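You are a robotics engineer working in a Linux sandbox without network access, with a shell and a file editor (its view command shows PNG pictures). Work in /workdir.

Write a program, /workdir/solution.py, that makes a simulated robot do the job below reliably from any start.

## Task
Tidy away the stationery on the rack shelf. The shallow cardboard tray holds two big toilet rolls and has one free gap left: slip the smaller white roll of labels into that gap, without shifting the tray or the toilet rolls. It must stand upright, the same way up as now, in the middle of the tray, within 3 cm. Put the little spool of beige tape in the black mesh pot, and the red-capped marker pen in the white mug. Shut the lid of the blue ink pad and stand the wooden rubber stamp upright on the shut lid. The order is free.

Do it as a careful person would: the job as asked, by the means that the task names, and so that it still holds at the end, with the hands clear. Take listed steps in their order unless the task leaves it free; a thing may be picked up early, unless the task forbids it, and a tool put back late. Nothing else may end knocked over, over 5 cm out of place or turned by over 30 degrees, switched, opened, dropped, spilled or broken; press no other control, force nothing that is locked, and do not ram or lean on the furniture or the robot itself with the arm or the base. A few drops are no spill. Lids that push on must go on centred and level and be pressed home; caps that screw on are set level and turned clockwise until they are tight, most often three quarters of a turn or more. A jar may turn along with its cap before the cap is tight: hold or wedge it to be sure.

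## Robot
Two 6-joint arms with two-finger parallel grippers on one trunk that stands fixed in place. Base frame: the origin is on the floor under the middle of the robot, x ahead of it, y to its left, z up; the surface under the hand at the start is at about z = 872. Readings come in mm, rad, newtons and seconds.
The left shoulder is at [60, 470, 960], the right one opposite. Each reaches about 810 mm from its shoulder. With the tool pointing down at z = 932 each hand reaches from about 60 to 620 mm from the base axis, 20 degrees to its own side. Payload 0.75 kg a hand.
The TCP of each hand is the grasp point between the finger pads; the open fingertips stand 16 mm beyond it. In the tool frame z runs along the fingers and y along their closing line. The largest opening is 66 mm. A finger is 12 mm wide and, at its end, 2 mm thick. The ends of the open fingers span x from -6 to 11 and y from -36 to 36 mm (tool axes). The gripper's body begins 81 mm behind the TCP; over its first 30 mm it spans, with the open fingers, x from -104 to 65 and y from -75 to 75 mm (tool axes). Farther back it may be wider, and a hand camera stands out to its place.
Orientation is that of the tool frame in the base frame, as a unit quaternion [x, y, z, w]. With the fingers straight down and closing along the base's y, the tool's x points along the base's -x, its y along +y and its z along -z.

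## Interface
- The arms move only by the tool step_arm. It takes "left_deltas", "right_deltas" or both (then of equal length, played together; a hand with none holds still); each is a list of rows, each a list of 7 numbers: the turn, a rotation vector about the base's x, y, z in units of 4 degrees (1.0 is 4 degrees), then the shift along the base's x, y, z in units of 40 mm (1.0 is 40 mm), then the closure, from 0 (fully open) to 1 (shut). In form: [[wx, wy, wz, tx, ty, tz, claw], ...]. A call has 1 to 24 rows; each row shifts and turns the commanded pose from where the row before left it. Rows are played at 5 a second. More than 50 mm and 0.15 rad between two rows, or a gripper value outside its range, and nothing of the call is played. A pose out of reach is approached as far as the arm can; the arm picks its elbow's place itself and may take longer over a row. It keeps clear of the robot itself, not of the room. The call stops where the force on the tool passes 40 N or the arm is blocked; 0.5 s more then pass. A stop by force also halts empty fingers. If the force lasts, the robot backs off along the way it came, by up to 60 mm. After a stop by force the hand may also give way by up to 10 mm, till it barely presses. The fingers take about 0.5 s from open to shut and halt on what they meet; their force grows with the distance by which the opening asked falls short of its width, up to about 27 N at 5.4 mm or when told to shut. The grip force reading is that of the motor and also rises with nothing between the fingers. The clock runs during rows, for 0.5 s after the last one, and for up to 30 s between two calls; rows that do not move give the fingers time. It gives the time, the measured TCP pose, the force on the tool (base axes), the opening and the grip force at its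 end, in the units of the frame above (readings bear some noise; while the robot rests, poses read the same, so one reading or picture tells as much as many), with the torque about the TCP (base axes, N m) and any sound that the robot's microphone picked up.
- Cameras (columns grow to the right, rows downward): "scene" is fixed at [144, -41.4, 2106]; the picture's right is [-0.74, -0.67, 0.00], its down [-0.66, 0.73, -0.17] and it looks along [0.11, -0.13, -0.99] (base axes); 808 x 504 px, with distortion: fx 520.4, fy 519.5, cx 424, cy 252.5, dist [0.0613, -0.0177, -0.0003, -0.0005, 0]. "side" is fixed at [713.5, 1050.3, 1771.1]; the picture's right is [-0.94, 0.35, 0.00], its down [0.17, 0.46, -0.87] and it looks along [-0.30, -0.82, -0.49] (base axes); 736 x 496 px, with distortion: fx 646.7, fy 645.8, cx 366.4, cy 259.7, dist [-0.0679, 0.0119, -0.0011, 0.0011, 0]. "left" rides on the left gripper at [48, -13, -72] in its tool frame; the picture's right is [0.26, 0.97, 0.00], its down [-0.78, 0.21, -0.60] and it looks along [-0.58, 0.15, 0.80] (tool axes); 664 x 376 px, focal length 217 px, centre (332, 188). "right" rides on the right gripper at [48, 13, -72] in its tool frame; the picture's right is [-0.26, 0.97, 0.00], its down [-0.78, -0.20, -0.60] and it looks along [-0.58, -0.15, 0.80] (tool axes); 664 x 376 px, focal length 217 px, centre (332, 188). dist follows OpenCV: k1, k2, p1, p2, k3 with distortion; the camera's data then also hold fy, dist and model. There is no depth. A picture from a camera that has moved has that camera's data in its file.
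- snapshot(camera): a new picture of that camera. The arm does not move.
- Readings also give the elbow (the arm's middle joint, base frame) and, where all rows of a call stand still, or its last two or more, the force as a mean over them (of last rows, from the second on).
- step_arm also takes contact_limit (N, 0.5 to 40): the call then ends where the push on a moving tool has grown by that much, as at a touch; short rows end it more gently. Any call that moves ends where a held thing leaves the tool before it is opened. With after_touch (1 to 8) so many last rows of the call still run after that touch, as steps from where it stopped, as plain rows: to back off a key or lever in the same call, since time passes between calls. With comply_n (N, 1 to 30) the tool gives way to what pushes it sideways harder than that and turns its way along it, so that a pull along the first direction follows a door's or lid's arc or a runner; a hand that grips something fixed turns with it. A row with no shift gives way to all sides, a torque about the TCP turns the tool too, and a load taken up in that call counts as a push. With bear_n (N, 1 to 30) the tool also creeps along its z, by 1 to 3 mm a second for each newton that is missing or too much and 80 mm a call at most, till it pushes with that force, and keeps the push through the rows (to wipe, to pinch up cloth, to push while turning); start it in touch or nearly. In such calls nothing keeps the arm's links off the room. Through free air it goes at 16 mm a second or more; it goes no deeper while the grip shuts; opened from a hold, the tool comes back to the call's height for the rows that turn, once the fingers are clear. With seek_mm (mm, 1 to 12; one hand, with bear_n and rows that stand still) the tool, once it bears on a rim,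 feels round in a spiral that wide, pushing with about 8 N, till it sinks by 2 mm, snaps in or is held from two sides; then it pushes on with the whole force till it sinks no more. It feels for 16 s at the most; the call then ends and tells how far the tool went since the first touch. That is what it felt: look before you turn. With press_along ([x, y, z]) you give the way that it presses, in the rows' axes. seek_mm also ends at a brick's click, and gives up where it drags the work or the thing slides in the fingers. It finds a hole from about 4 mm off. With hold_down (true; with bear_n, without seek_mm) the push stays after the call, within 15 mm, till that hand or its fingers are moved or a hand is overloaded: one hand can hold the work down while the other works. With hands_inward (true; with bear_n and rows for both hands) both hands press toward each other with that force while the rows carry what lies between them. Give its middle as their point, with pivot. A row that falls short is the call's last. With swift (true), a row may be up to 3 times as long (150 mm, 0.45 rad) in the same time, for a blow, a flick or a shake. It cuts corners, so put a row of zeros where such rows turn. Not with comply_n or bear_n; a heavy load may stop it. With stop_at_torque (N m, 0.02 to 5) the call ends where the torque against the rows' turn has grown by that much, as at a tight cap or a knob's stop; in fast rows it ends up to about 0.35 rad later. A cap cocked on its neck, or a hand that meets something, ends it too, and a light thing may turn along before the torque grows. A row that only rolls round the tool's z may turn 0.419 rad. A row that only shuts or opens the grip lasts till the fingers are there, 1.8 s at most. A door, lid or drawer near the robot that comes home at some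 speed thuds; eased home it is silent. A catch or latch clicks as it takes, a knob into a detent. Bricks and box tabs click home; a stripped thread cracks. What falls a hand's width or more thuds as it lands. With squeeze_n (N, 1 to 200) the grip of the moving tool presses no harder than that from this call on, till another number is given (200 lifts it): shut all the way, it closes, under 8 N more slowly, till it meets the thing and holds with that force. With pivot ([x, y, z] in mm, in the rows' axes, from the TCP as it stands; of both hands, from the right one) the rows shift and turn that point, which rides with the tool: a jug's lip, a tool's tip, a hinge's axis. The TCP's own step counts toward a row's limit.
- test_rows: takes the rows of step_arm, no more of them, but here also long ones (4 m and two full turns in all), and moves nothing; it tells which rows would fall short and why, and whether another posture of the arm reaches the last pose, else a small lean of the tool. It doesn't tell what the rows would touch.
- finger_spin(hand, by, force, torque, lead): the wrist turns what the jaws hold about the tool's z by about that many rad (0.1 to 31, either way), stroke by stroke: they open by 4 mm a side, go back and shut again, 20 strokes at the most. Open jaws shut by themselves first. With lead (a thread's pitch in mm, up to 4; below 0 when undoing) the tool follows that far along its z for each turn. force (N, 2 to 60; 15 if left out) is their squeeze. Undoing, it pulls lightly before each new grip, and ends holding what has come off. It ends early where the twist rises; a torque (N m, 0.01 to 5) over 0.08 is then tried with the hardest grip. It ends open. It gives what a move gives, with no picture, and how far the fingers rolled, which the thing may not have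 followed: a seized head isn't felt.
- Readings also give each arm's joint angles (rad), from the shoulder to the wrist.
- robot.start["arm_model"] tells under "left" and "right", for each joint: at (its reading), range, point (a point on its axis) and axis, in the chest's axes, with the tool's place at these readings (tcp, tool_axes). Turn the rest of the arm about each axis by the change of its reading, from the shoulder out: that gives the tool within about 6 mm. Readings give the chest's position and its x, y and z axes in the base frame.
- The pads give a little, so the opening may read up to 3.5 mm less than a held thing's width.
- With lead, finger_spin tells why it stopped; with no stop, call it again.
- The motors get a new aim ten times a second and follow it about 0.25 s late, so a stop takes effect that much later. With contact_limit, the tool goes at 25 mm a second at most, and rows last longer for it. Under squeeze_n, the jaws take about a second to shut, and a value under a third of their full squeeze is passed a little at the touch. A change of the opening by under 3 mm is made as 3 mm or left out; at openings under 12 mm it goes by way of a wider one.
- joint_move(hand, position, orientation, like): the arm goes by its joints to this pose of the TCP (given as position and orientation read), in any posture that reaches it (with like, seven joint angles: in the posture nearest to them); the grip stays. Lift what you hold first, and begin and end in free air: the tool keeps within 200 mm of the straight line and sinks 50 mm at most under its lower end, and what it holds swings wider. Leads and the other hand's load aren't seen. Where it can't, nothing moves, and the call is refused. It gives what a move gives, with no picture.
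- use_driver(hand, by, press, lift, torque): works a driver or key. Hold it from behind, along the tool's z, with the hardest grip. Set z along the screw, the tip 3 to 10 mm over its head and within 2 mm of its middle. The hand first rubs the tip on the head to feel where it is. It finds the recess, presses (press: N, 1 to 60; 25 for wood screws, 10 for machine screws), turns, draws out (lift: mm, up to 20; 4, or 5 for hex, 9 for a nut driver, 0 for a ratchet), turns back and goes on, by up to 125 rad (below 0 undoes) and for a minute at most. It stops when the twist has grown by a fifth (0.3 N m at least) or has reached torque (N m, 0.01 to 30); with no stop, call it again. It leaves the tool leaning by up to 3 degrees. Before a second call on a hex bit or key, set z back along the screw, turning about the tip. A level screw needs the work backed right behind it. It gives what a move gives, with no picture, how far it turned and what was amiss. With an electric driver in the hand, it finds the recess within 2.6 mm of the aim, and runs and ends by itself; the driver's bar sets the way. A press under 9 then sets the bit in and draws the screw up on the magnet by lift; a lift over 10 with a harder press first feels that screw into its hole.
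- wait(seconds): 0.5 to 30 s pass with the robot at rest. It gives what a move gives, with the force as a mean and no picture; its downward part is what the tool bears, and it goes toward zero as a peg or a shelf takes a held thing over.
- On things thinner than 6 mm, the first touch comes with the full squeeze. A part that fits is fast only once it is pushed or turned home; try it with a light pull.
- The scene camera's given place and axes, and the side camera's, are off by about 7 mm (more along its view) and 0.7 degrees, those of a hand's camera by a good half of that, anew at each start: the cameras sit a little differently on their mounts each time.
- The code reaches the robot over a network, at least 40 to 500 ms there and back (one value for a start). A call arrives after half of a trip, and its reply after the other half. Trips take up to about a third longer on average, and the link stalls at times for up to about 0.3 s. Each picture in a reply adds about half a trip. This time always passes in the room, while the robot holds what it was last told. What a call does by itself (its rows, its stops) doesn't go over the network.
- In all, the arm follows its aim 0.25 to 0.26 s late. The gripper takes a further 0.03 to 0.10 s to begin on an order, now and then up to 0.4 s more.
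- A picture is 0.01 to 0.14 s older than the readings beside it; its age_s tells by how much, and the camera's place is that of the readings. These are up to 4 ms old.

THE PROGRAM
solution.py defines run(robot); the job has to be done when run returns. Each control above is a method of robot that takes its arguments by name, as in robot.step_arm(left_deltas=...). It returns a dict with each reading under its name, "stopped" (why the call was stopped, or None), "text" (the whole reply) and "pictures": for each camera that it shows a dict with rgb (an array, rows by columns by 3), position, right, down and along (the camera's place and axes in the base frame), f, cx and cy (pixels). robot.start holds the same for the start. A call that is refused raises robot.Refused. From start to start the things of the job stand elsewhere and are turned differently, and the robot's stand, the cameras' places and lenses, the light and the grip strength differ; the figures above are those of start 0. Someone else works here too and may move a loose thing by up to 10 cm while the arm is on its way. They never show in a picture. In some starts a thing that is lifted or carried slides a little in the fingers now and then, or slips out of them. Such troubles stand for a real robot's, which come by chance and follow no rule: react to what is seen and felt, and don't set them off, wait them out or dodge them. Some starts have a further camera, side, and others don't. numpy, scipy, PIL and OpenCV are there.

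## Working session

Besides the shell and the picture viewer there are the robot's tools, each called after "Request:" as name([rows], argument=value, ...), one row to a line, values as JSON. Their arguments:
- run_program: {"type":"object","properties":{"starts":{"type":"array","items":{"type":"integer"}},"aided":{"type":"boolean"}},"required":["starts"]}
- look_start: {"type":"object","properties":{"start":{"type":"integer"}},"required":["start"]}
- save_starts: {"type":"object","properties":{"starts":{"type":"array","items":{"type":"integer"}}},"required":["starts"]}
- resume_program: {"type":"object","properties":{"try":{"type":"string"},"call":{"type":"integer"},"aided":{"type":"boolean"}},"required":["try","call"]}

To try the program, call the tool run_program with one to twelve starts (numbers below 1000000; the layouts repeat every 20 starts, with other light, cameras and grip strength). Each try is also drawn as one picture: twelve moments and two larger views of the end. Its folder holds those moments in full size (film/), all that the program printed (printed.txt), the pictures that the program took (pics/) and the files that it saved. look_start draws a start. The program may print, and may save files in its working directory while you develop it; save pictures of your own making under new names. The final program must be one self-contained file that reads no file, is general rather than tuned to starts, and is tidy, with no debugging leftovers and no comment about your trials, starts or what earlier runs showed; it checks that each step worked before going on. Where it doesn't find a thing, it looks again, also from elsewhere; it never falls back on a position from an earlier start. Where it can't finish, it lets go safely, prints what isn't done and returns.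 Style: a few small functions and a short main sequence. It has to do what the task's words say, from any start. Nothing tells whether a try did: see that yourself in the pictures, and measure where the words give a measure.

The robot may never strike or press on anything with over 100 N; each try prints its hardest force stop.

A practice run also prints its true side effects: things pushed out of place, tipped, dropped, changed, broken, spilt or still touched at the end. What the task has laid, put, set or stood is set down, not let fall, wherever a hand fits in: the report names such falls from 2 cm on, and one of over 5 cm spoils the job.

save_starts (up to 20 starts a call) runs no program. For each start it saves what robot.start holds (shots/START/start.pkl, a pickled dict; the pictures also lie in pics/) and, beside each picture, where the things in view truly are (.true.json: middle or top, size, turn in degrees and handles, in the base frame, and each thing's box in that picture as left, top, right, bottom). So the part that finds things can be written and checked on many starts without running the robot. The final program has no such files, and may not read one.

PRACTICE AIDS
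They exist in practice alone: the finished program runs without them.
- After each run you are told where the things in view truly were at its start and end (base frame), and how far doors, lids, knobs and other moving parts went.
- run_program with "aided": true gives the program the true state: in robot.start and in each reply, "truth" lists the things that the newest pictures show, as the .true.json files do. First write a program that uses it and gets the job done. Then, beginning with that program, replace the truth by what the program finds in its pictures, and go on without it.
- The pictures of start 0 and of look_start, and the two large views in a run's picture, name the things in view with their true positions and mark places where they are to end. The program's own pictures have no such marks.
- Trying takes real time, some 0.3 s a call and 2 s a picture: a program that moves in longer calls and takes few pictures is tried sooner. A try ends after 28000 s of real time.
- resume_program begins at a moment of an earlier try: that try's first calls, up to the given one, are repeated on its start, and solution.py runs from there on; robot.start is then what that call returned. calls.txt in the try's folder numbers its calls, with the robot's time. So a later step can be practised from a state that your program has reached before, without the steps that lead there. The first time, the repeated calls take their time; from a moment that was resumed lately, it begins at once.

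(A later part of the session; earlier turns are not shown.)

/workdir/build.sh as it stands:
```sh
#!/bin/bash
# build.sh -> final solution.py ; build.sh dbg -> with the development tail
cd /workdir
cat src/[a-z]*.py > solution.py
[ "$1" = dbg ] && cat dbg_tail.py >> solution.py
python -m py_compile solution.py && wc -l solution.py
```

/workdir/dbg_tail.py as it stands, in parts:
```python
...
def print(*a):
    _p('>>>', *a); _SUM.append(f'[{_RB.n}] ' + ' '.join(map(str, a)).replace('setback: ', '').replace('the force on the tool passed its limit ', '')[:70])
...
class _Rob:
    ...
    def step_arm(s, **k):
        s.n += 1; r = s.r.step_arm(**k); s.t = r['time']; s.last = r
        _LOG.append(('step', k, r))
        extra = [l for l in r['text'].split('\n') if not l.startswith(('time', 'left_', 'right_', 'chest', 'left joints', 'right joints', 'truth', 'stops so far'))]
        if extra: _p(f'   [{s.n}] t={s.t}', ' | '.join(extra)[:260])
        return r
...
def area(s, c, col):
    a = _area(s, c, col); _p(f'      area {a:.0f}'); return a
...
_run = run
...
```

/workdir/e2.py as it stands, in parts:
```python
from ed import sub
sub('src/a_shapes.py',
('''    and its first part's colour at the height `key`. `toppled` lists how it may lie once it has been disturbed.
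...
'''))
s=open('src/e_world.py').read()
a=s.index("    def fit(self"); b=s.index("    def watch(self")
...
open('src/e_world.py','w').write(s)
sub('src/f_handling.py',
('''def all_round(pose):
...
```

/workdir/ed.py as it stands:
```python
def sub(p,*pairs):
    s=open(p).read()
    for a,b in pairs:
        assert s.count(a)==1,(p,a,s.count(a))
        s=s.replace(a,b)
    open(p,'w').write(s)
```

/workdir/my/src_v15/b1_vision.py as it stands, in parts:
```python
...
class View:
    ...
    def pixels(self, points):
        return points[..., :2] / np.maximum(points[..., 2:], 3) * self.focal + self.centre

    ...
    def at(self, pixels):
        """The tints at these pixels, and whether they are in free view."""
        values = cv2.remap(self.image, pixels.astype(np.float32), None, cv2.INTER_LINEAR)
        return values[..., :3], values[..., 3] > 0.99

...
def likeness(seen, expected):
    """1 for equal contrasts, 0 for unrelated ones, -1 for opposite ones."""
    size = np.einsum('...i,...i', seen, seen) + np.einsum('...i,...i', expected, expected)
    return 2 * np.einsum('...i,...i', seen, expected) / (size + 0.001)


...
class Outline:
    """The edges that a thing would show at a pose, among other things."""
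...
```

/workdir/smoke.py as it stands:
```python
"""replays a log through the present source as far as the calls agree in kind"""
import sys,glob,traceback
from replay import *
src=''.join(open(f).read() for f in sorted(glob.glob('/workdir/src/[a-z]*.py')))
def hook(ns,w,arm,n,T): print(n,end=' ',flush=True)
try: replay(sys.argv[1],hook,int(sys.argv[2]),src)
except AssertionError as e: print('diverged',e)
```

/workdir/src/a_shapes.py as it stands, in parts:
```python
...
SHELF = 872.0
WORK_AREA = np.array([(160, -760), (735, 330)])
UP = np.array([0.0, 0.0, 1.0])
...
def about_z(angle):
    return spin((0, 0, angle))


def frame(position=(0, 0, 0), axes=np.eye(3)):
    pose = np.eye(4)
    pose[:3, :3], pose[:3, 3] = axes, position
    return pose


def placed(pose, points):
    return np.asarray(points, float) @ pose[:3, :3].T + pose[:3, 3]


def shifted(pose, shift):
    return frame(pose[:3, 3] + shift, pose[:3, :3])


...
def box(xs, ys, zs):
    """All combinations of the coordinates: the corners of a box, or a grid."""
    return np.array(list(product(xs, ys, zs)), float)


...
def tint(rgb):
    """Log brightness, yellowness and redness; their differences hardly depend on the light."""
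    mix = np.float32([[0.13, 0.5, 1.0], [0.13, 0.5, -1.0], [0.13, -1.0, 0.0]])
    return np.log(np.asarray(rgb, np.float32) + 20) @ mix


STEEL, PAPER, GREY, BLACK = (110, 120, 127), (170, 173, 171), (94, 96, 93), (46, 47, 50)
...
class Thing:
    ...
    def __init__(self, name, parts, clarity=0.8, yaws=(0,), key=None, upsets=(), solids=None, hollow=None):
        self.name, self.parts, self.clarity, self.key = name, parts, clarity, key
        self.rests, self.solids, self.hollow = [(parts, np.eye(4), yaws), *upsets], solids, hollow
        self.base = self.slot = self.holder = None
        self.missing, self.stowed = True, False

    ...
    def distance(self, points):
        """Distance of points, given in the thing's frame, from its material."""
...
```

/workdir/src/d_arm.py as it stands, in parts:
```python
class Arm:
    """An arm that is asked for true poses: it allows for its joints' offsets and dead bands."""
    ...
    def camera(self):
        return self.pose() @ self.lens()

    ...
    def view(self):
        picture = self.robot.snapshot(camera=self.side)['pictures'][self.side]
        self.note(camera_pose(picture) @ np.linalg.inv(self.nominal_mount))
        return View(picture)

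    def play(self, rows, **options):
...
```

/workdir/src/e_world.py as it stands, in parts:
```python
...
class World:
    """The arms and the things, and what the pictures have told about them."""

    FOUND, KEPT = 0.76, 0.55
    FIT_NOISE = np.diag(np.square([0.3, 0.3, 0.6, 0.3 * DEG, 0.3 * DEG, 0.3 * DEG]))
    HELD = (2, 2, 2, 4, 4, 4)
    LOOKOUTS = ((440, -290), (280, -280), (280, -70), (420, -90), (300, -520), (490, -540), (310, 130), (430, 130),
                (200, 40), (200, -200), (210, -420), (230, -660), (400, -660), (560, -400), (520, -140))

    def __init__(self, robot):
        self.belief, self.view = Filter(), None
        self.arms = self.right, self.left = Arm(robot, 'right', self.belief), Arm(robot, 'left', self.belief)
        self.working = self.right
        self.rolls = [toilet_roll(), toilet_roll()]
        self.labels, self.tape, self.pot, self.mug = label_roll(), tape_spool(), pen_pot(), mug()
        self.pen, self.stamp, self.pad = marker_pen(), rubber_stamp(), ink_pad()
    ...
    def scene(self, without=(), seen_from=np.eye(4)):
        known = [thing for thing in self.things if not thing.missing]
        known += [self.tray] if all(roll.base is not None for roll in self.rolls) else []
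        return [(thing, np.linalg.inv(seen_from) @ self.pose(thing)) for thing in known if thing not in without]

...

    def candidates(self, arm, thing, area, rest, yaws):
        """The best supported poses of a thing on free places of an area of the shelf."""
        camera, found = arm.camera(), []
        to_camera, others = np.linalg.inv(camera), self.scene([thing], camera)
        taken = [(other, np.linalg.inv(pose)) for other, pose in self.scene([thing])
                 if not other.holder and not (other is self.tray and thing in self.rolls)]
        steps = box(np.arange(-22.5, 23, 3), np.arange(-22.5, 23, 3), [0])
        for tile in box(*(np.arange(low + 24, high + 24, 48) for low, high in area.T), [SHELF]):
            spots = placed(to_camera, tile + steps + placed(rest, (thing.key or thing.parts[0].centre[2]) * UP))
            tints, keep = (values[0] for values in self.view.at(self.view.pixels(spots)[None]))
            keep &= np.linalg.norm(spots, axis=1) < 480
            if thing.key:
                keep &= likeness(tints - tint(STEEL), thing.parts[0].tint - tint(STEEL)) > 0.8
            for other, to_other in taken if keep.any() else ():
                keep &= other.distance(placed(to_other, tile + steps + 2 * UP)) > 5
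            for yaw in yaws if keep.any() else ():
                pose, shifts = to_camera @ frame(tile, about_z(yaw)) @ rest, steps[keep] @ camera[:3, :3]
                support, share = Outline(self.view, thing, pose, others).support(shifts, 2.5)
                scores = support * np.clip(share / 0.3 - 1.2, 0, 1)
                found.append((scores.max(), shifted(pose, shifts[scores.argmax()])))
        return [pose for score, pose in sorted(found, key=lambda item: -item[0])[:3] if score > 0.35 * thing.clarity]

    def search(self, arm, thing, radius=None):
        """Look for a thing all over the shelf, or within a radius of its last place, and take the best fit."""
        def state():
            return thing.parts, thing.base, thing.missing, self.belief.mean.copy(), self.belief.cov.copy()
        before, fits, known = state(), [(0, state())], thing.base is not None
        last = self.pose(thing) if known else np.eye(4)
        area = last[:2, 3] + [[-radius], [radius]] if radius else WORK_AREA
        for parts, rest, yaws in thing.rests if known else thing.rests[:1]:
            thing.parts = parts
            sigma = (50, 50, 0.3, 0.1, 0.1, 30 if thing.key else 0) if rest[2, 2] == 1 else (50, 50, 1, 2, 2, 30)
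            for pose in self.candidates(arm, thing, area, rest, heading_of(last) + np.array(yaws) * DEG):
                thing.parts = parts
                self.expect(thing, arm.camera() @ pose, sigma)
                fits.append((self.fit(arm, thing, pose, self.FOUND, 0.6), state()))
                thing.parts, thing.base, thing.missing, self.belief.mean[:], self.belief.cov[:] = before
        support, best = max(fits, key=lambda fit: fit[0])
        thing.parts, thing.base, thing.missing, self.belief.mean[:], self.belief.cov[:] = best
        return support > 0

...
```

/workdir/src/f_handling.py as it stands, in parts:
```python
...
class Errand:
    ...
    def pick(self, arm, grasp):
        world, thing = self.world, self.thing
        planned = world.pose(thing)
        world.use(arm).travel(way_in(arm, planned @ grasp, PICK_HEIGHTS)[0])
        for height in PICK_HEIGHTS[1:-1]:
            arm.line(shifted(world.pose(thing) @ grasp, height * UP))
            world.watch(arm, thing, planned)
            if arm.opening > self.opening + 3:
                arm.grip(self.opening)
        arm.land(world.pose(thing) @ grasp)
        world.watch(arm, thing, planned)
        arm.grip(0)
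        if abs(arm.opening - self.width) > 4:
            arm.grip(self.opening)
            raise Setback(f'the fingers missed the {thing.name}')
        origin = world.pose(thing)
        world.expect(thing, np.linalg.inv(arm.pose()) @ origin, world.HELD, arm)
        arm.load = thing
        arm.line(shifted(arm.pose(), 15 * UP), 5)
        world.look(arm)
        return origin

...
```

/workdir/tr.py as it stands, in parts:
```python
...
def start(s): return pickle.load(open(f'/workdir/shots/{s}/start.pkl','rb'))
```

```bash
cd /workdir && export OMP_NUM_THREADS=1 && python - <<'E'
s=open('src/e_world.py').read()
a=s.index('    def candidates(self'); b=s.index('    def search(self')
new='''    def free_spots(self, thing, area):
        """Patches of the places in an area where a thing could rest: on the shelf or, once moved, on other things."""
        others = [(other, np.linalg.inv(pose)) for other, pose in self.scene([thing])
                  if not other.holder and not (other is self.tray and thing in self.rolls)]

        def clearance(points):
            return np.min([np.full(len(points), 99), *(other.distance(placed(to, points)) for other, to in others)], 0)
        steps = box(np.arange(-22.5, 23, 3), np.arange(-22.5, 23, 3), [0])
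        levels = SHELF + np.array(self.LEVELS if thing.handled else [0])
        for tile in box(*(np.arange(low + 24, high + 24, 48) for low, high in area.T), levels):
            spots = tile + steps
            if tile[2] > SHELF:
                spots = spots[clearance(spots - 2.5 * UP) < 0]
            if len(spots):
                spots = spots[(clearance(spots + 9 * UP) > 3) & (clearance(spots + 2 * UP) > 0)]
            if len(spots):
                yield spots

    def candidates(self, arm, thing, patches, rest, yaws):
        """The best supported poses of a thing on patches of places."""
        to_camera, found = np.linalg.inv(arm.camera()), []
        others = self.scene([thing], arm.camera())
        for spots in patches:
            keys = placed(to_camera, spots + placed(rest, (thing.key or thing.parts[0].centre[2]) * UP))
            tints, keep = (values[0] for values in self.view.at(self.view.pixels(keys)[None]))
            keep &= np.linalg.norm(keys, axis=1) < 480
            if thing.key:
                keep &= likeness(tints - tint(STEEL), thing.parts[0].tint - tint(STEEL)) > 0.8
            for yaw in yaws if keep.any() else ():
                pose = to_camera @ frame(spots.mean(0), about_z(yaw)) @ rest
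                shifts = (spots[keep] - spots.mean(0)) @ to_camera[:3, :3].T
                support, share = Outline(self.view, thing, pose, others).support(shifts, 2.5)
                scores = support * np.clip(share / 0.3 - 1.2, 0, 1)
                found.append((scores.max(), shifted(pose, shifts[scores.argmax()])))
        return [pose for score, pose in sorted(found, key=lambda item: -item[0])[:3] if score > 0.35 * thing.clarity]

'''
open('src/e_world.py','w').write(s[:a]+new+s[b:])
from ed import sub
sub('src/e_world.py',("""        area = last[:2, 3] + [[-radius], [radius]] if radius else WORK_AREA
""","""        patches = list(self.free_spots(thing, last[:2, 3] + [[-radius], [radius]] if radius else WORK_AREA))
"""),("self.candidates(arm, thing, area, rest,","self.candidates(arm, thing, patches, rest,"),
("    HELD = (2, 2, 2, 4, 4, 4)\n","    HELD = (2, 2, 2, 4, 4, 4)\n    LEVELS = (0, 4, 17, 102)\n"))
sub('src/a_shapes.py',("self.missing, self.stowed = True, False","self.missing, self.handled, self.stowed = True, False, False"))
sub('src/f_handling.py',("        arm.load = thing\n","        arm.load, thing.handled = thing, True\n"))
E
cat > my/mode_drop.py <<'E'
def mode(rb):
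    """lets go once of each thing at a random moment of its carry"""
    import zlib
    rng = np.random.default_rng(zlib.crc32(rb.start['pictures']['right']['rgb'].tobytes()))
    budget = {}; play = Arm.play
    def dropping(s, rows, **k):
        if s.load and s.closure == 1:
            left = budget.setdefault(s.load.name, int(rng.uniform(4, 62)))
            if 0 < left <= len(rows):
                budget[s.load.name] = -1; name = s.load.name
                play(s, rows[:left], **k); print('DROP', name[:5], s.pose()[:3,3].round())
                rb.step_arm(**{s.side + '_deltas': 3 * [[0]*6 + [1 - (s.opening + 9) / 66]]})
                rb.step_arm(**{s.side + '_deltas': 3 * [[.0,0,0,0,0,.25] + [1 - (s.opening + 9) / 66]]})
                return play(s, 2 * [[0]*6 + [1]])
            budget[s.load.name] -= len(rows)
        play(s, rows, **k)
    Arm.play = dropping
    _run(rb)
E
cp my/mode_drop.py my/mode.py; ./build.sh dbg; time python smoke.py 020_start14 100
```

```text
1334 solution.py
2 4 6 8 10 12 15 18 20 23 26 30 33 36 39 41 43 45 52 54 57 60 64 67 70 setback: the tape spool has slipped out of the fingers
setback: the tape spool has to be taken again
75 diverged (77, 'step', 'snap')
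real	0m52.105s
user	0m51.704s
sys	0m0.260s
```

```bash
cd /workdir && export OMP_NUM_THREADS=1 && python - <<'E'
from ed import sub
sub('src/e_world.py',("""        def clearance(points):
            return np.min([np.full(len(points), 99), *(other.distance(placed(to, points)) for other, to in others)], 0)
""","""        def clearance(points, things):
            return np.min([np.full(len(points), 99), *(other.distance(placed(to, points)) for other, to in things)], 0)
"""),
("clearance(spots - 2.5 * UP) < 0]","clearance(spots - 2.5 * UP, [pair for pair in others if not pair[0].hollow]) < 0]"),
("(clearance(spots + 9 * UP) > 3) & (clearance(spots + 2 * UP) > 0)","(clearance(spots + 9 * UP, others) > 3) & (clearance(spots + 2 * UP, others) > 0)"))
E
./build.sh dbg; time python smoke.py 020_start14 100
```

```text
1334 solution.py
2 4 6 8 10 12 15 18 20 23 26 30 33 36 39 41 43 45 52 54 57 60 64 67 70 setback: the tape spool has slipped out of the fingers
setback: the tape spool has to be taken again
75 78 82 84 86 93 95 96 99 real	1m4.506s
user	1m4.225s
sys	0m0.180s
```

Request:
run_program(starts=[16,17,18,19], aided=true)

```text
start 16: the program ran to its end; ended at 533 s after 280 calls; force stops 0; side effects: label roll was dropped, not set down; label roll was let fall 11 cm into its place; picture: runs/021_start16/film.png
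truly, at the start (base frame, mm): label roll middle [295.0, -281.0, 898.0], turned 67.0 degrees; delivery tray top [448.0, -250.0, 876.0], turned -90.0 degrees; tape roll on its spool middle [283.0, -173.0, 893.0], turned -163.0 degrees; pen pot middle [528.0, -30.0, 921.0], turned -90.0 degrees; marker pen middle [324.0, -415.0, 881.0], turned 96.0 degrees; mug middle [583.0, -497.0, 919.0], turned 142.0 degrees; ink pad lid middle [478.0, 81.0, 916.0], turned to 100.2 degrees (shut 0.0, open 180.0); rubber stamp middle [288.0, 33.0, 911.0], turned 76.0 degrees; ink pad middle [430.0, 90.0, 879.0], turned -101.0 degrees; toilet roll middle [448.0, -160.0, 925.0], turned -90.0 degrees; toilet roll middle [448.0, -340.0, 925.0], turned -90.0 degrees; cardboard tray middle [448.0, -250.0, 887.0], turned -90.0 degrees; family pad pack middle [597.0, 285.0, 924.0], turned -93.0 degrees; day pad pack middle [638.0, -250.0, 914.0], turned -87.0 degrees
truly, at the end (base frame, mm): label roll middle [429.0, -249.0, 902.0], turned 74.0 degrees; tape roll on its spool middle [531.0, -39.0, 897.0], turned -44.0 degrees; pen pot middle [528.0, -30.0, 921.0], turned -90.0 degrees; marker pen middle [603.0, -490.0, 946.0], turned -113.0 degrees; mug middle [583.0, -497.0, 919.0], turned 142.0 degrees; ink pad lid middle [430.0, 90.0, 887.0], turned to -0.0 degrees (shut 0.0, open 180.0); rubber stamp middle [428.0, 90.0, 928.0], turned 80.0 degrees; ink pad middle [430.0, 90.0, 879.0], turned -101.0 degrees; toilet roll middle [446.0, -340.0, 925.0], turned -90.0 degrees; cardboard tray middle [445.0, -250.0, 887.0], turned -90.0 degrees; toilet roll middle [446.0, -160.0, 925.0], turned -90.0 degrees; family pad pack middle [597.0, 285.0, 924.0], turned -93.0 degrees
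truly, parts that move: ink pad lid turns from 0 (shut) to 180 (open) degrees: 100.2 at the start, -0 to 100.2 on the way, -0 at the end; bench scale tare button slides from 0 (shut) to 2 (open) mm: -0 at the start, -0 to -0 on the way, -0 at the end; scanner power switch turns from -10 (shut) to 10 (open) degrees: -10 at the start, -10 to -10 on the way, -10 at the end
[33] DROP label [ 383. -260. 1059.]; [36] the label roll has slipped out of the fingers; [36] the label roll has to be taken again; [97] DROP tape  [ 523.  -23. 1074.]; [100] the tape spool has slipped out of the fingers; [100] the tape spool has to be taken again; [146] DROP stamp [ 447.  133. 1073.]; [149] the stamp has slipped out of the fingers; [149] the stamp has to be taken again; [219] DROP marke [ 560. -440. 1032.]; [222] the marker pen has slipped out of the fingers; [222] the marker pen has to be taken again; [280] all done | real 479

start 17: the program ran to its end; ended at 590 s after 290 calls; force stops 0; side effects: stamp tipped; stamp was dropped, not set down; picture: runs/021_start17/film.png
truly, at the start (base frame, mm): label roll middle [330.0, -280.0, 898.0], turned -90.0 degrees; delivery tray top [470.0, -250.0, 876.0], turned -90.0 degrees; tape roll on its spool middle [320.0, -180.0, 893.0], turned -90.0 degrees; pen pot middle [550.0, -30.0, 921.0], turned -90.0 degrees; marker pen middle [340.0, -450.0, 881.0], turned -90.0 degrees; mug middle [510.0, -508.0, 919.0], turned -90.0 degrees; ink pad lid middle [433.0, 30.0, 916.0], turned to 100.2 degrees (shut 0.0, open 180.0); rubber stamp middle [300.0, -80.0, 911.0], turned -90.0 degrees; ink pad middle [384.0, 30.0, 879.0], turned -90.0 degrees; toilet roll middle [470.0, -160.0, 925.0], turned -90.0 degrees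; toilet roll middle [470.0, -340.0, 925.0], turned -90.0 degrees; cardboard tray middle [470.0, -250.0, 887.0], turned -90.0 degrees; family pad pack middle [619.0, 285.0, 924.0], turned -93.0 degrees
truly, at the end (base frame, mm): label roll middle [453.0, -251.0, 902.0], turned -98.0 degrees; tape roll on its spool middle [542.0, -29.0, 896.0], turned -56.0 degrees; pen pot middle [550.0, -30.0, 921.0], turned -90.0 degrees; marker pen middle [512.0, -489.0, 946.0], turned 110.0 degrees; mug middle [510.0, -508.0, 919.0], turned -90.0 degrees; ink pad lid middle [384.0, 31.0, 887.0], turned to -0.0 degrees (shut 0.0, open 180.0); rubber stamp middle [360.0, 88.0, 898.0], turned -114.0 degrees; ink pad middle [384.0, 31.0, 879.0], turned -90.0 degrees; toilet roll middle [470.0, -340.0, 925.0], turned -90.0 degrees; cardboard tray middle [470.0, -250.0, 887.0], turned -90.0 degrees; toilet roll middle [470.0, -160.0, 925.0], turned -90.0 degrees; family pad pack middle [619.0, 285.0, 924.0], turned -93.0 degrees
truly, parts that move: ink pad lid turns from 0 (shut) to 180 (open) degrees: 100.2 at the start, -0 to 100.2 on the way, -0 at the end; bench scale tare button slides from 0 (shut) to 2 (open) mm: -0 at the start, -0 to -0 on the way, -0 at the end; scanner power switch turns from -10 (shut) to 10 (open) degrees: -10 at the start, -10 to -10 on the way, -10 at the end; black flask flip lid turns from 0 (shut) to 125 (open) degrees: 0.5 at the start, 0.5 to 0.5 on the way, 0.5 at the end; black flask lock ring turns from 0 (shut) to 120 (open) degrees: 0 at the start, 0 to 0 on the way, 0 at the end; green flask flip lid turns from 0 (shut) to 125 (open) degrees: 0.6 at the start, 0.6 to 0.6 on the way, 0.6 at the end
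out of the fingers; [100] the tape spool has to be taken again; [147] DROP stamp [ 372.   61. 1060.]; [150] the stamp has slipped out of the fingers; [150] the stamp has to be taken again; [160] no safe way to take the stamp; [165] no safe way to take the stamp; [171] no safe way to take the stamp; [177] no safe way to take the stamp; [198] DROP marke [ 345. -498. 1013.]; [201] the marker pen has slipped out of the fingers; [201] the marker pen has to be taken again; [260] no safe way to take the stamp; [266] no safe way to take the stamp; [272] no safe way to take the stamp; [277] no safe way to take the stamp; [282] no safe way to take the stamp; [290] not done: the stamp is not on the lid | real 534

start 18: the program ran to its end; ended at 2902 s after 794 calls; force stops 0; side effects: stamp tipped; stamp was dropped, not set down; label roll was dropped, not set down; label roll was let fall 8 cm into its place; picture: runs/021_start18/film.png
truly, at the start (base frame, mm): label roll middle [271.0, -295.0, 898.0], turned -132.0 degrees; delivery tray top [470.0, -271.0, 876.0], turned -90.0 degrees; tape roll on its spool middle [274.0, -207.0, 893.0], turned 76.0 degrees; pen pot middle [575.0, -40.0, 921.0], turned 98.0 degrees; marker pen middle [300.0, -464.0, 881.0], turned -36.0 degrees; mug middle [429.0, -533.0, 919.0], turned 106.0 degrees; ink pad lid middle [349.0, 127.0, 916.0], turned to 100.2 degrees (shut 0.0, open 180.0); rubber stamp middle [287.0, -86.0, 911.0], turned -149.0 degrees; ink pad middle [395.0, 146.0, 879.0], turned 112.0 degrees; toilet roll middle [470.0, -181.0, 925.0], turned -90.0 degrees; toilet roll middle [470.0, -361.0, 925.0], turned -90.0 degrees; cardboard tray middle [470.0, -271.0, 887.0], turned -90.0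 degrees; family pad pack middle [619.0, 264.0, 924.0], turned -93.0 degrees; day pad pack middle [660.0, -272.0, 914.0], turned -87.0 degrees
truly, at the end (base frame, mm): label roll middle [431.0, -275.0, 913.0], turned -93.0 degrees; tape roll on its spool middle [580.0, -46.0, 896.0], turned -167.0 degrees; pen pot middle [575.0, -41.0, 921.0], turned 98.0 degrees; marker pen middle [423.0, -541.0, 942.0], turned -56.0 degrees; mug middle [429.0, -533.0, 919.0], turned 106.0 degrees; ink pad lid middle [395.0, 146.0, 887.0], turned to -0.0 degrees (shut 0.0, open 180.0); rubber stamp middle [308.0, -72.0, 894.0], turned 13.0 degrees; ink pad middle [395.0, 146.0, 879.0], turned 112.0 degrees; toilet roll middle [470.0, -361.0, 925.0], turned -90.0 degrees; cardboard tray middle [470.0, -271.0, 887.0], turned -90.0 degrees; toilet roll middle [470.0, -181.0, 925.0], turned -90.0 degrees
truly, parts that move: ink pad lid turns from 0 (shut) to 180 (open) degrees: 100.2 at the start, -0 to 100.2 on the way, -0 at the end; bench scale tare button slides from 0 (shut) to 2 (open) mm: -0 at the start, -0 to -0 on the way, -0 at the end; scanner power switch turns from -10 (shut) to 10 (open) degrees: -10 at the start, -10 to -10 on the way, -10 at the end
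f the fingers; [175] the stamp has to be taken again; [234] no clear view of the stamp; [282] no clear view of the stamp; [330] no clear view of the stamp; [378] no clear view of the stamp; [426] no clear view of the stamp; [434] the marker pen has moved; [457] DROP marke [ 435. -520. 1104.]; [460] the marker pen has slipped out of the fingers; [460] the marker pen has to be taken again; [497] not found: label roll; [551] no clear view of the stamp; [599] no clear view of the stamp; [647] no clear view of the stamp; [695] no clear view of the stamp; [743] no clear view of the stamp; [791] no clear view of the stamp; [794] not done: the label roll is not in the gap; the stamp is not on the li | real 2570

start 19: the program ran to its end; ended at 785 s after 426 calls; force stops 0; side effects: none; picture: runs/021_start19/film.png
truly, at the start (base frame, mm): label roll middle [271.0, -324.0, 898.0], turned -76.0 degrees; delivery tray top [470.0, -281.0, 876.0], turned -90.0 degrees; tape roll on its spool middle [283.0, -183.0, 893.0], turned -133.0 degrees; pen pot middle [547.0, -25.0, 921.0], turned -87.0 degrees; marker pen middle [341.0, -551.0, 881.0], turned 8.0 degrees; mug middle [601.0, -554.0, 919.0], turned 118.0 degrees; ink pad lid middle [421.0, 86.0, 916.0], turned to 100.2 degrees (shut 0.0, open 180.0); rubber stamp middle [311.0, -67.0, 911.0], turned 108.0 degrees; ink pad middle [414.0, 135.0, 879.0], turned -172.0 degrees; toilet roll middle [470.0, -371.0, 925.0], turned -90.0 degrees; toilet roll middle [470.0, -191.0, 925.0], turned -90.0 degrees; cardboard tray middle [470.0, -281.0, 887.0], turned -90.0 degrees
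truly, at the end (base frame, mm): label roll middle [453.0, -281.0, 902.0], turned 39.0 degrees; delivery tray top [470.0, -281.0, 876.0], turned -90.0 degrees; tape roll on its spool middle [553.0, -32.0, 896.0], turned -7.0 degrees; pen pot middle [547.0, -25.0, 921.0], turned -87.0 degrees; marker pen middle [609.0, -568.0, 946.0], turned -83.0 degrees; mug middle [601.0, -554.0, 919.0], turned 118.0 degrees; ink pad lid middle [416.0, 135.0, 887.0], turned to -0.0 degrees (shut 0.0, open 180.0); rubber stamp middle [422.0, 136.0, 928.0], turned -173.0 degrees; ink pad middle [416.0, 135.0, 879.0], turned -173.0 degrees; toilet roll middle [470.0, -371.0, 925.0], turned -90.0 degrees; cardboard tray middle [470.0, -281.0, 887.0], turned -90.0 degrees; toilet roll middle [470.0, -191.0, 925.0], turned -90.0 degrees
truly, parts that move: ink pad lid turns from 0 (shut) to 180 (open) degrees: 100.2 at the start, -0 to 100.2 on the way, -0 at the end; bench scale tare button slides from 0 (shut) to 2 (open) mm: -0 at the start, -0 to -0 on the way, -0 at the end; black flask flip lid turns from 0 (shut) to 125 (open) degrees: 0.5 at the start, 0.5 to 0.5 on the way, 0.5 at the end; green flask flip lid turns from 0 (shut) to 125 (open) degrees: 0.6 at the start, 0.6 to 0.6 on the way, 0.6 at the end; scanner power switch turns from -10 (shut) to 10 (open) degrees: -10 at the start, -10 to -10 on the way, -10 at the end
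ped out of the fingers; [103] the tape spool has to be taken again; [148] DROP stamp [ 313.  -71. 1020.]; [151] the stamp has slipped out of the fingers; [151] the stamp has to be taken again; [188] something holds the hand up; [202] something holds the hand up; [216] something holds the hand up; [231] something holds the hand up; [242] the stamp has to be taken again; [277] something holds the hand up; [293] something holds the hand up; [308] something holds the hand up; [322] something holds the hand up; [334] the stamp has to be taken again; [402] DROP marke [ 607. -569. 1093.]; [405] the marker pen has slipped out of the fingers; [405] the marker pen has to be taken again; [426] all done | real 645
```

```bash
cd /workdir
ls my/mode.py; python - <<'E'
import pickle
for s in (16,17,18,19):
    st,L=pickle.load(open(f'/workdir/runs/021_start{s}/log.pkl','rb')); last={}; out=[]
    for n,(k,a,r) in enumerate(L,1):
        if k!='snap': continue
        for t in r.get('truth') or []:
            if t['name'] in ('rubber stamp','label roll') and 'centre' in t:
                c=(t['centre'],t.get('tilt'),t['yaw'])
                if c!=last.get(t['name']) and t['centre'][2]<935 and (t.get('tilt') or 0)>8: out.append(f"[{n}]{t['name'][:6]} {c[0]} t{c[1]} y{c[2]} fz{t.get('foot_top_z')}")
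                last[t['name']]=c
    print(s,*out[:6],sep='\n   ')
E
for x in 17:15[0-9] 18:17[5-9] 19:15[0-9]; do s=${x%%:*}; p=${x##*:}; echo == $s; grep -A14 -m1 "^\[$p\]" runs/021_start$s/dbg.txt | sed -E 's/(toil|mesh|mark|labe|tape) [-.0-9]+\/[.0-9]+ ?//g; s/ \| ink .*//' | cut -c1-130; done
```

```text
my/mode.py
16
17
   [155]rubber [360.0, 88.0, 898.0] t71 y-114.0 fz[870.0, 925.0]
18
   [62]label  [431.0, -275.0, 913.0] t24 y-93.0 fz[875.0, 951.0]
   [179]rubber [308.0, -72.0, 894.0] t108 y13.0 fz[853.0, 936.0]
19
== 17
[155] l3 [ 376.   44. 1040.] w66 6s: ink  .64/1.0@0 
        T stam [360.  88. 898.] tilt 71/12 err [  5.3 -31.1 190.6]
[157] l3 [ 307.  131. 1119.] w66 3s: ink  .77/.6@0 stam .80/1.0
        T stam [360.  88. 898.] tilt 71/88 err [-3.3  3.4  6.8]
[159] l3 [ 379.   93. 1074.] w66 1s: ink  .77/.7@0 stam .71/1.0
        T stam [360.  88. 898.] tilt 71/87 err [-3.5  3.3  7.3]
[160] l3 [ 379.   93. 1074.] w66 1s: ink  .77/.7@0 stam .72/1.0
        T stam [360.  88. 898.] tilt 71/87 err [-3.5  3.4  7.4]
>>> setback: no safe way to take the stamp
[162] l3 [ 364.   35. 1073.] w66 1s: ink  .72/.9@0 stam .66/.9
        T stam [360.  88. 898.] tilt 71/87 err [-3.8  2.9  7.6]
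[164] l3 [ 380.   94. 1075.] w66 1s: ink  .78/.8@0 stam .71/1.0
        T stam [360.  88. 898.] tilt 71/87 err [-4.   3.3  7.7]
[165] l3 [ 380.   94. 1075.] w66 1s: ink  .78/.8@0 stam .72/1.0
        T stam [360.  88. 898.] tilt 71/87 err [-4.   3.3  7.8]
== 18
[179] l3 [ 411.  144. 1079.] w66 3s: ink  .76/1.0@0
        T stam [308. -72. 894.] tilt 108/5 err [ 24.2  32.  195.5]
[182] r3 [ 281.  -71. 1114.] w66 6s: mug .68/.5 
        T stam [308. -72. 894.] tilt 108/5 err [ 24.1  32.  195.5]
[184] r3 [ 420.  -89. 1115.] w66 6s: ink  .77/.5@0 
        T stam [308. -72. 894.] tilt 108/5 err [ 24.2  32.  195.5]
[187] l3 [ 200.   39. 1113.] w66 4s: ink  .80/.6@0 
        T stam [308. -72. 894.] tilt 108/5 err [ 24.2  31.9 195.5]
[189] l3 [ 313.  128. 1118.] w66 3s: ink  .83/1.0@0 stam .71/1.0
        T stam [308. -72. 894.] tilt 108/87 err [-4.6 -8.6 -5.8]
[192] r3 [ 341.  -63. 1054.] w66 3s: ink  .86/1.0@0 
        T stam [308. -72. 894.] tilt 108/87 err [-4.8 -7.9 -5.8]
[194] r3 [ 330.  -99. 1056.] w66 4s: ink  .80/.6@0 
        T stam [308. -72. 894.] tilt 108/87 err [-4.9 -7.8 -5.8]
[196] r3 [ 280.  -70. 1119.] w66 7s: mug .68/.6 
== 19
[154] l3 [ 414.  115. 1048.] w66 3s: ink  .78/1.0@0 mug .60/.3 
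        T stam [260. -85. 911.] tilt 0/1 err [ 49.7  15.6 119.3]
[157] r3 [ 282.  -69. 1114.] w66 5s: stam .86/1.0
        T stam [260. -85. 911.] tilt 0/0 err [-2.6 -2.3 -0. ]
[159] r3 [ 275.  -80. 1078.] w66 1s: stam .86/1.0
        T stam [260. -85. 911.] tilt 0/0 err [-2.8 -2.3 -0. ]
[160] r3 [ 274.  -81. 1078.] w66 1s: stam .87/1.0
        T stam [260. -85. 911.] tilt 0/0 err [-3.  -2.4 -0. ]
      plan 1558.0 [-2.39]
      plan 1244.6 [-1.18]
      plan 820.9 [-1.36]
      plan 1.5 [0.0]
== stamp: left tool z [ 14. -38. -91.] q [-70.  34.  67.   0.  54.  -2.] (5s)
[164] l3 [259. -92. 995.] w66 2s: mug .37/.6 stam .82/.7
        T stam [260. -85. 911.] tilt 0/0 err [-2.8 -1.5 -0. ]
```

```bash
cd /workdir && sed -n '/^\[16[4-9]\]/,/^\[20[3-9]\]/p' runs/021_start19/dbg.txt | sed -E 's/(toil|mesh|mark|labe|tape|mug) [-.0-9]+\/[.0-9]+ ?//g' | cut -c1-150 | head -48
```

```text
[164] l3 [259. -92. 995.] w66 2s: stam .82/.7
        T stam [260. -85. 911.] tilt 0/0 err [-2.8 -1.5 -0. ] | ink  [414. 135. 879.] tilt 0/0 err [-2.1  0.4  0. ]
   [165] grip 56 -> 55.9
[167] l3 [258. -89. 961.] w56 1s: stam .83/.9
        T stam [260. -85. 911.] tilt 0/0 err [-3.1 -1.  -0. ] | ink  [414. 135. 879.] tilt 0/0 err [-2.2  0.5  0. ]
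   [168] settle x1 err [0.2 0.1 1.2] F[-0.  0.  4.]
   [170] settle x1 err [-0.8  0.2  0.7] F[ 1. -5.  6.]
[171] l3 [258. -88. 937.] w56 1s: stam .85/1.0 !
        T stam [260. -85. 911.] tilt 0/0 err [-3.5 -0.9 -0. ] | ink  [414. 135. 879.] tilt 0/0 err [-2.3  0.5  0. ]
   [172] grip 0 -> 27.8
[174] l3 [258. -87. 946.] w28 1s: stam .83/.7 
        T stam [260. -84. 921.] tilt 1/2 err [-4.1  0.2  0.2] | ink  [414. 135. 879.] tilt 0/0 err [-2.2  0.5  0. ]
[177] l3 [ 479.  161. 1068.] w28 1s: stam .70/.7 ink  .74/1.0@0 
        T stam [ 481.  172. 1044.] tilt 20/17 err [-3.   1.5  1.7] | ink  [414. 135. 879.] tilt 0/0 err [-1.2  0.2  0.1]
      plan 1.4 [0.0]
   [179] settle x1 err [-0.9 -0.  -0. ] F[ 14. -19.   7.]
[180] l3 [ 417.  136. 1065.] w28 1s: stam .70/.8 
        T stam [ 415.  137. 1038.] tilt 3/0 err [-3.1 -2.1  1.9] | ink  [414. 135. 879.] tilt 0/0 err [-1.3  0.1  0.1]
   [181] settle x1 err [ 0.  -0.   0.8] F[ 14. -17.   6.]
[182] l3 [ 418.  137. 1028.] w28 1s: stam .73/.7 ink  .63/.3@0 
        T stam [ 416.  138. 1001.] tilt 3/0 err [-3.3 -2.4  2.7] | ink  [414. 135. 879.] tilt 0/0 err [-1.7 -0.3  0. ]
   [183] settle x1 err [-0.3  0.9  1.4] F[ 2. -2.  7.]
[184] l3 [417. 138. 994.] w28 1s: stam .74/.8 ink  .78/.5@0 
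        T stam [415. 139. 967.] tilt 4/1 err [-3.5 -3.2  3.4] | ink  [414. 135. 879.] tilt 0/0 err [-1.3 -0.3 -0. ]
   [185] settle x1 err [-0.3  0.1  0.3] F[ 2. -2.  6.]
[186] l3 [418. 138. 963.] w28 1s: stam .79/.7 ink  .78/.5@0 
        T stam [416. 138. 937.] tilt 4/2 err [-5.2 -3.6  4. ] | ink  [414. 135. 879.] tilt 0/0 err [-0.8 -0.2 -0. ]
>>> setback: something holds the hand up
[191] l3 [ 398.  205. 1084.] w28 1s: stam .60/.7 ink  .81/1.0@0 
        T stam [ 389.  206. 1058.] tilt 18/16 err [-3.4 -1.1  5.6] | ink  [414. 135. 879.] tilt 0/0 err [-1.7 -0.4 -0. ]
      plan 1.2 [0.0]
   [193] settle x1 err [ 1.4 -1.   1.2] F[ 6. -5. -4.]
[194] l3 [ 420.  135. 1064.] w28 1s: stam .68/.7 
        T stam [ 417.  136. 1037.] tilt 3/2 err [-4.1 -2.7  3.7] | ink  [414. 135. 879.] tilt 0/0 err [-1.6 -0.6 -0. ]
   [195] settle x1 err [0.1 0.2 0.7] F[ 1. -3.  6.]
[196] l3 [ 420.  137. 1027.] w28 1s: stam .68/.7 ink  .61/.3@0 
        T stam [ 417.  138. 1000.] tilt 4/1 err [-5.1 -2.9  4.1] | ink  [414. 135. 879.] tilt 0/0 err [-1.4 -0.7 -0.1]
   [197] settle x1 err [-1.1  0.   0.5] F[ 2. -3.  5.]
[198] l3 [419. 137. 991.] w28 1s: stam .74/.7 ink  .75/.5@0 
        T stam [416. 138. 964.] tilt 4/1 err [-5.  -3.2  5. ] | ink  [414. 135. 879.] tilt 0/0 err [-0.9 -0.3 -0.1]
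   [199] settle x1 err [ 0.2 -0.1  0.8] F[ 2. -3.  6.]
[200] l3 [422. 138. 962.] w28 1s: stam .78/.7 ink  .75/.4@0 
        T stam [419. 138. 936.] tilt 5/2 err [-5.7 -3.7  5.8] | ink  [414. 135. 879.] tilt 0/0 err [-0.8 -0.1 -0.1]
>>> setback: something holds the hand up
[205] l3 [ 400.  206. 1085.] w27 1s: stam .62/.7 ink  .82/1.0@0 
```

```bash
cd /workdir && cat > inhand.py <<'E'
import glob,re,sys,numpy as np
np.set_printoptions(precision=1,suppress=True,linewidth=200)
R={}
for f in sorted(sum((glob.glob(f'runs/{p}*/dbg.txt') for p in sys.argv[1:]),[])):
    held=False; seq=[]
    for l in open(f):
        if l.startswith('        T '):
            m=re.findall(r'(\w+) +\[[^\]]*\] tilt (\S+)/(\S+) err \[([^\]]*)\]',l)
            if len(m)==2: last=(m[0][0],np.array(m[0][3].split(),float)-np.array(m[1][3].split(),float)); seq.append(last)
        g=re.search(r'grip (\S+) -> (\S+)',l)
        if g:
            if g[1]=='0' and float(g[2])>2.5: held=True; seq=[last]
            elif held:
                held=False
                if len(seq)>5: R.setdefault(seq[0][0],[]).append(np.r_[seq[0][1],seq[-1][1]])
        if 'slipped' in l: held=False
for k,v in R.items():
    v=np.array(v); print(k,len(v),'z at pick',v[:,2],'\n    z at release',v[:,5],'\n    xy at release',np.hypot(v[:,3],v[:,4]))
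E
python inhand.py 015 020 021
```

```text
labe 13 z at pick [0.3 0.2 0.2 0.4 0.3 0.3 0.2 0.2 0.1 0.4 0.5 0.3 0.3] 
    z at release [1.1 1.2 0.7 0.8 1.  1.6 0.2 0.9 0.7 0.7 0.9 0.9 1. ] 
    xy at release [1.1 1.3 0.7 1.  1.5 0.5 1.7 1.4 0.2 1.3 0.2 1.9 0.9]
tape 9 z at pick [ 0.1  0.1 -0.2  0.1  0.3  0.1 -0.1  0.  -0. ] 
    z at release [ 0.  -1.1 -0.8  0.4  0.3  0.4  1.   0.9 -1.3] 
    xy at release [1.3 1.4 1.4 1.6 0.8 0.9 1.3 0.3 1.1]
stam 14 z at pick [-0.2  0.   0.  -0.1  0.  -0.1 -0.2  0.   0.   0.2  0.1 -0.   2.1  1.5] 
    z at release [ 0.8  1.4  1.8  1.2 -0.5  0.   1.3  1.6  1.5  0.   3.   5.8  5.9  3.4] 
    xy at release [3.2 1.8 3.2 2.2 0.9 0.9 2.7 2.2 2.6 2.3 1.8 3.5 4.9 5.1]
mark 12 z at pick [-0.3 -0.4 -0.3 -0.5 -0.9 -0.5 -0.5 -0.5 -0.6 -0.7 -1.4  0.6] 
    z at release [ 3.   2.5 -0.7  2.2  3.4  0.8  0.5  1.9  2.  -0.6  1.7 -1.6] 
    xy at release [3.5 3.4 1.5 2.  2.5 1.3 0.7 1.8 2.5 2.3 3.6 2.2]
```

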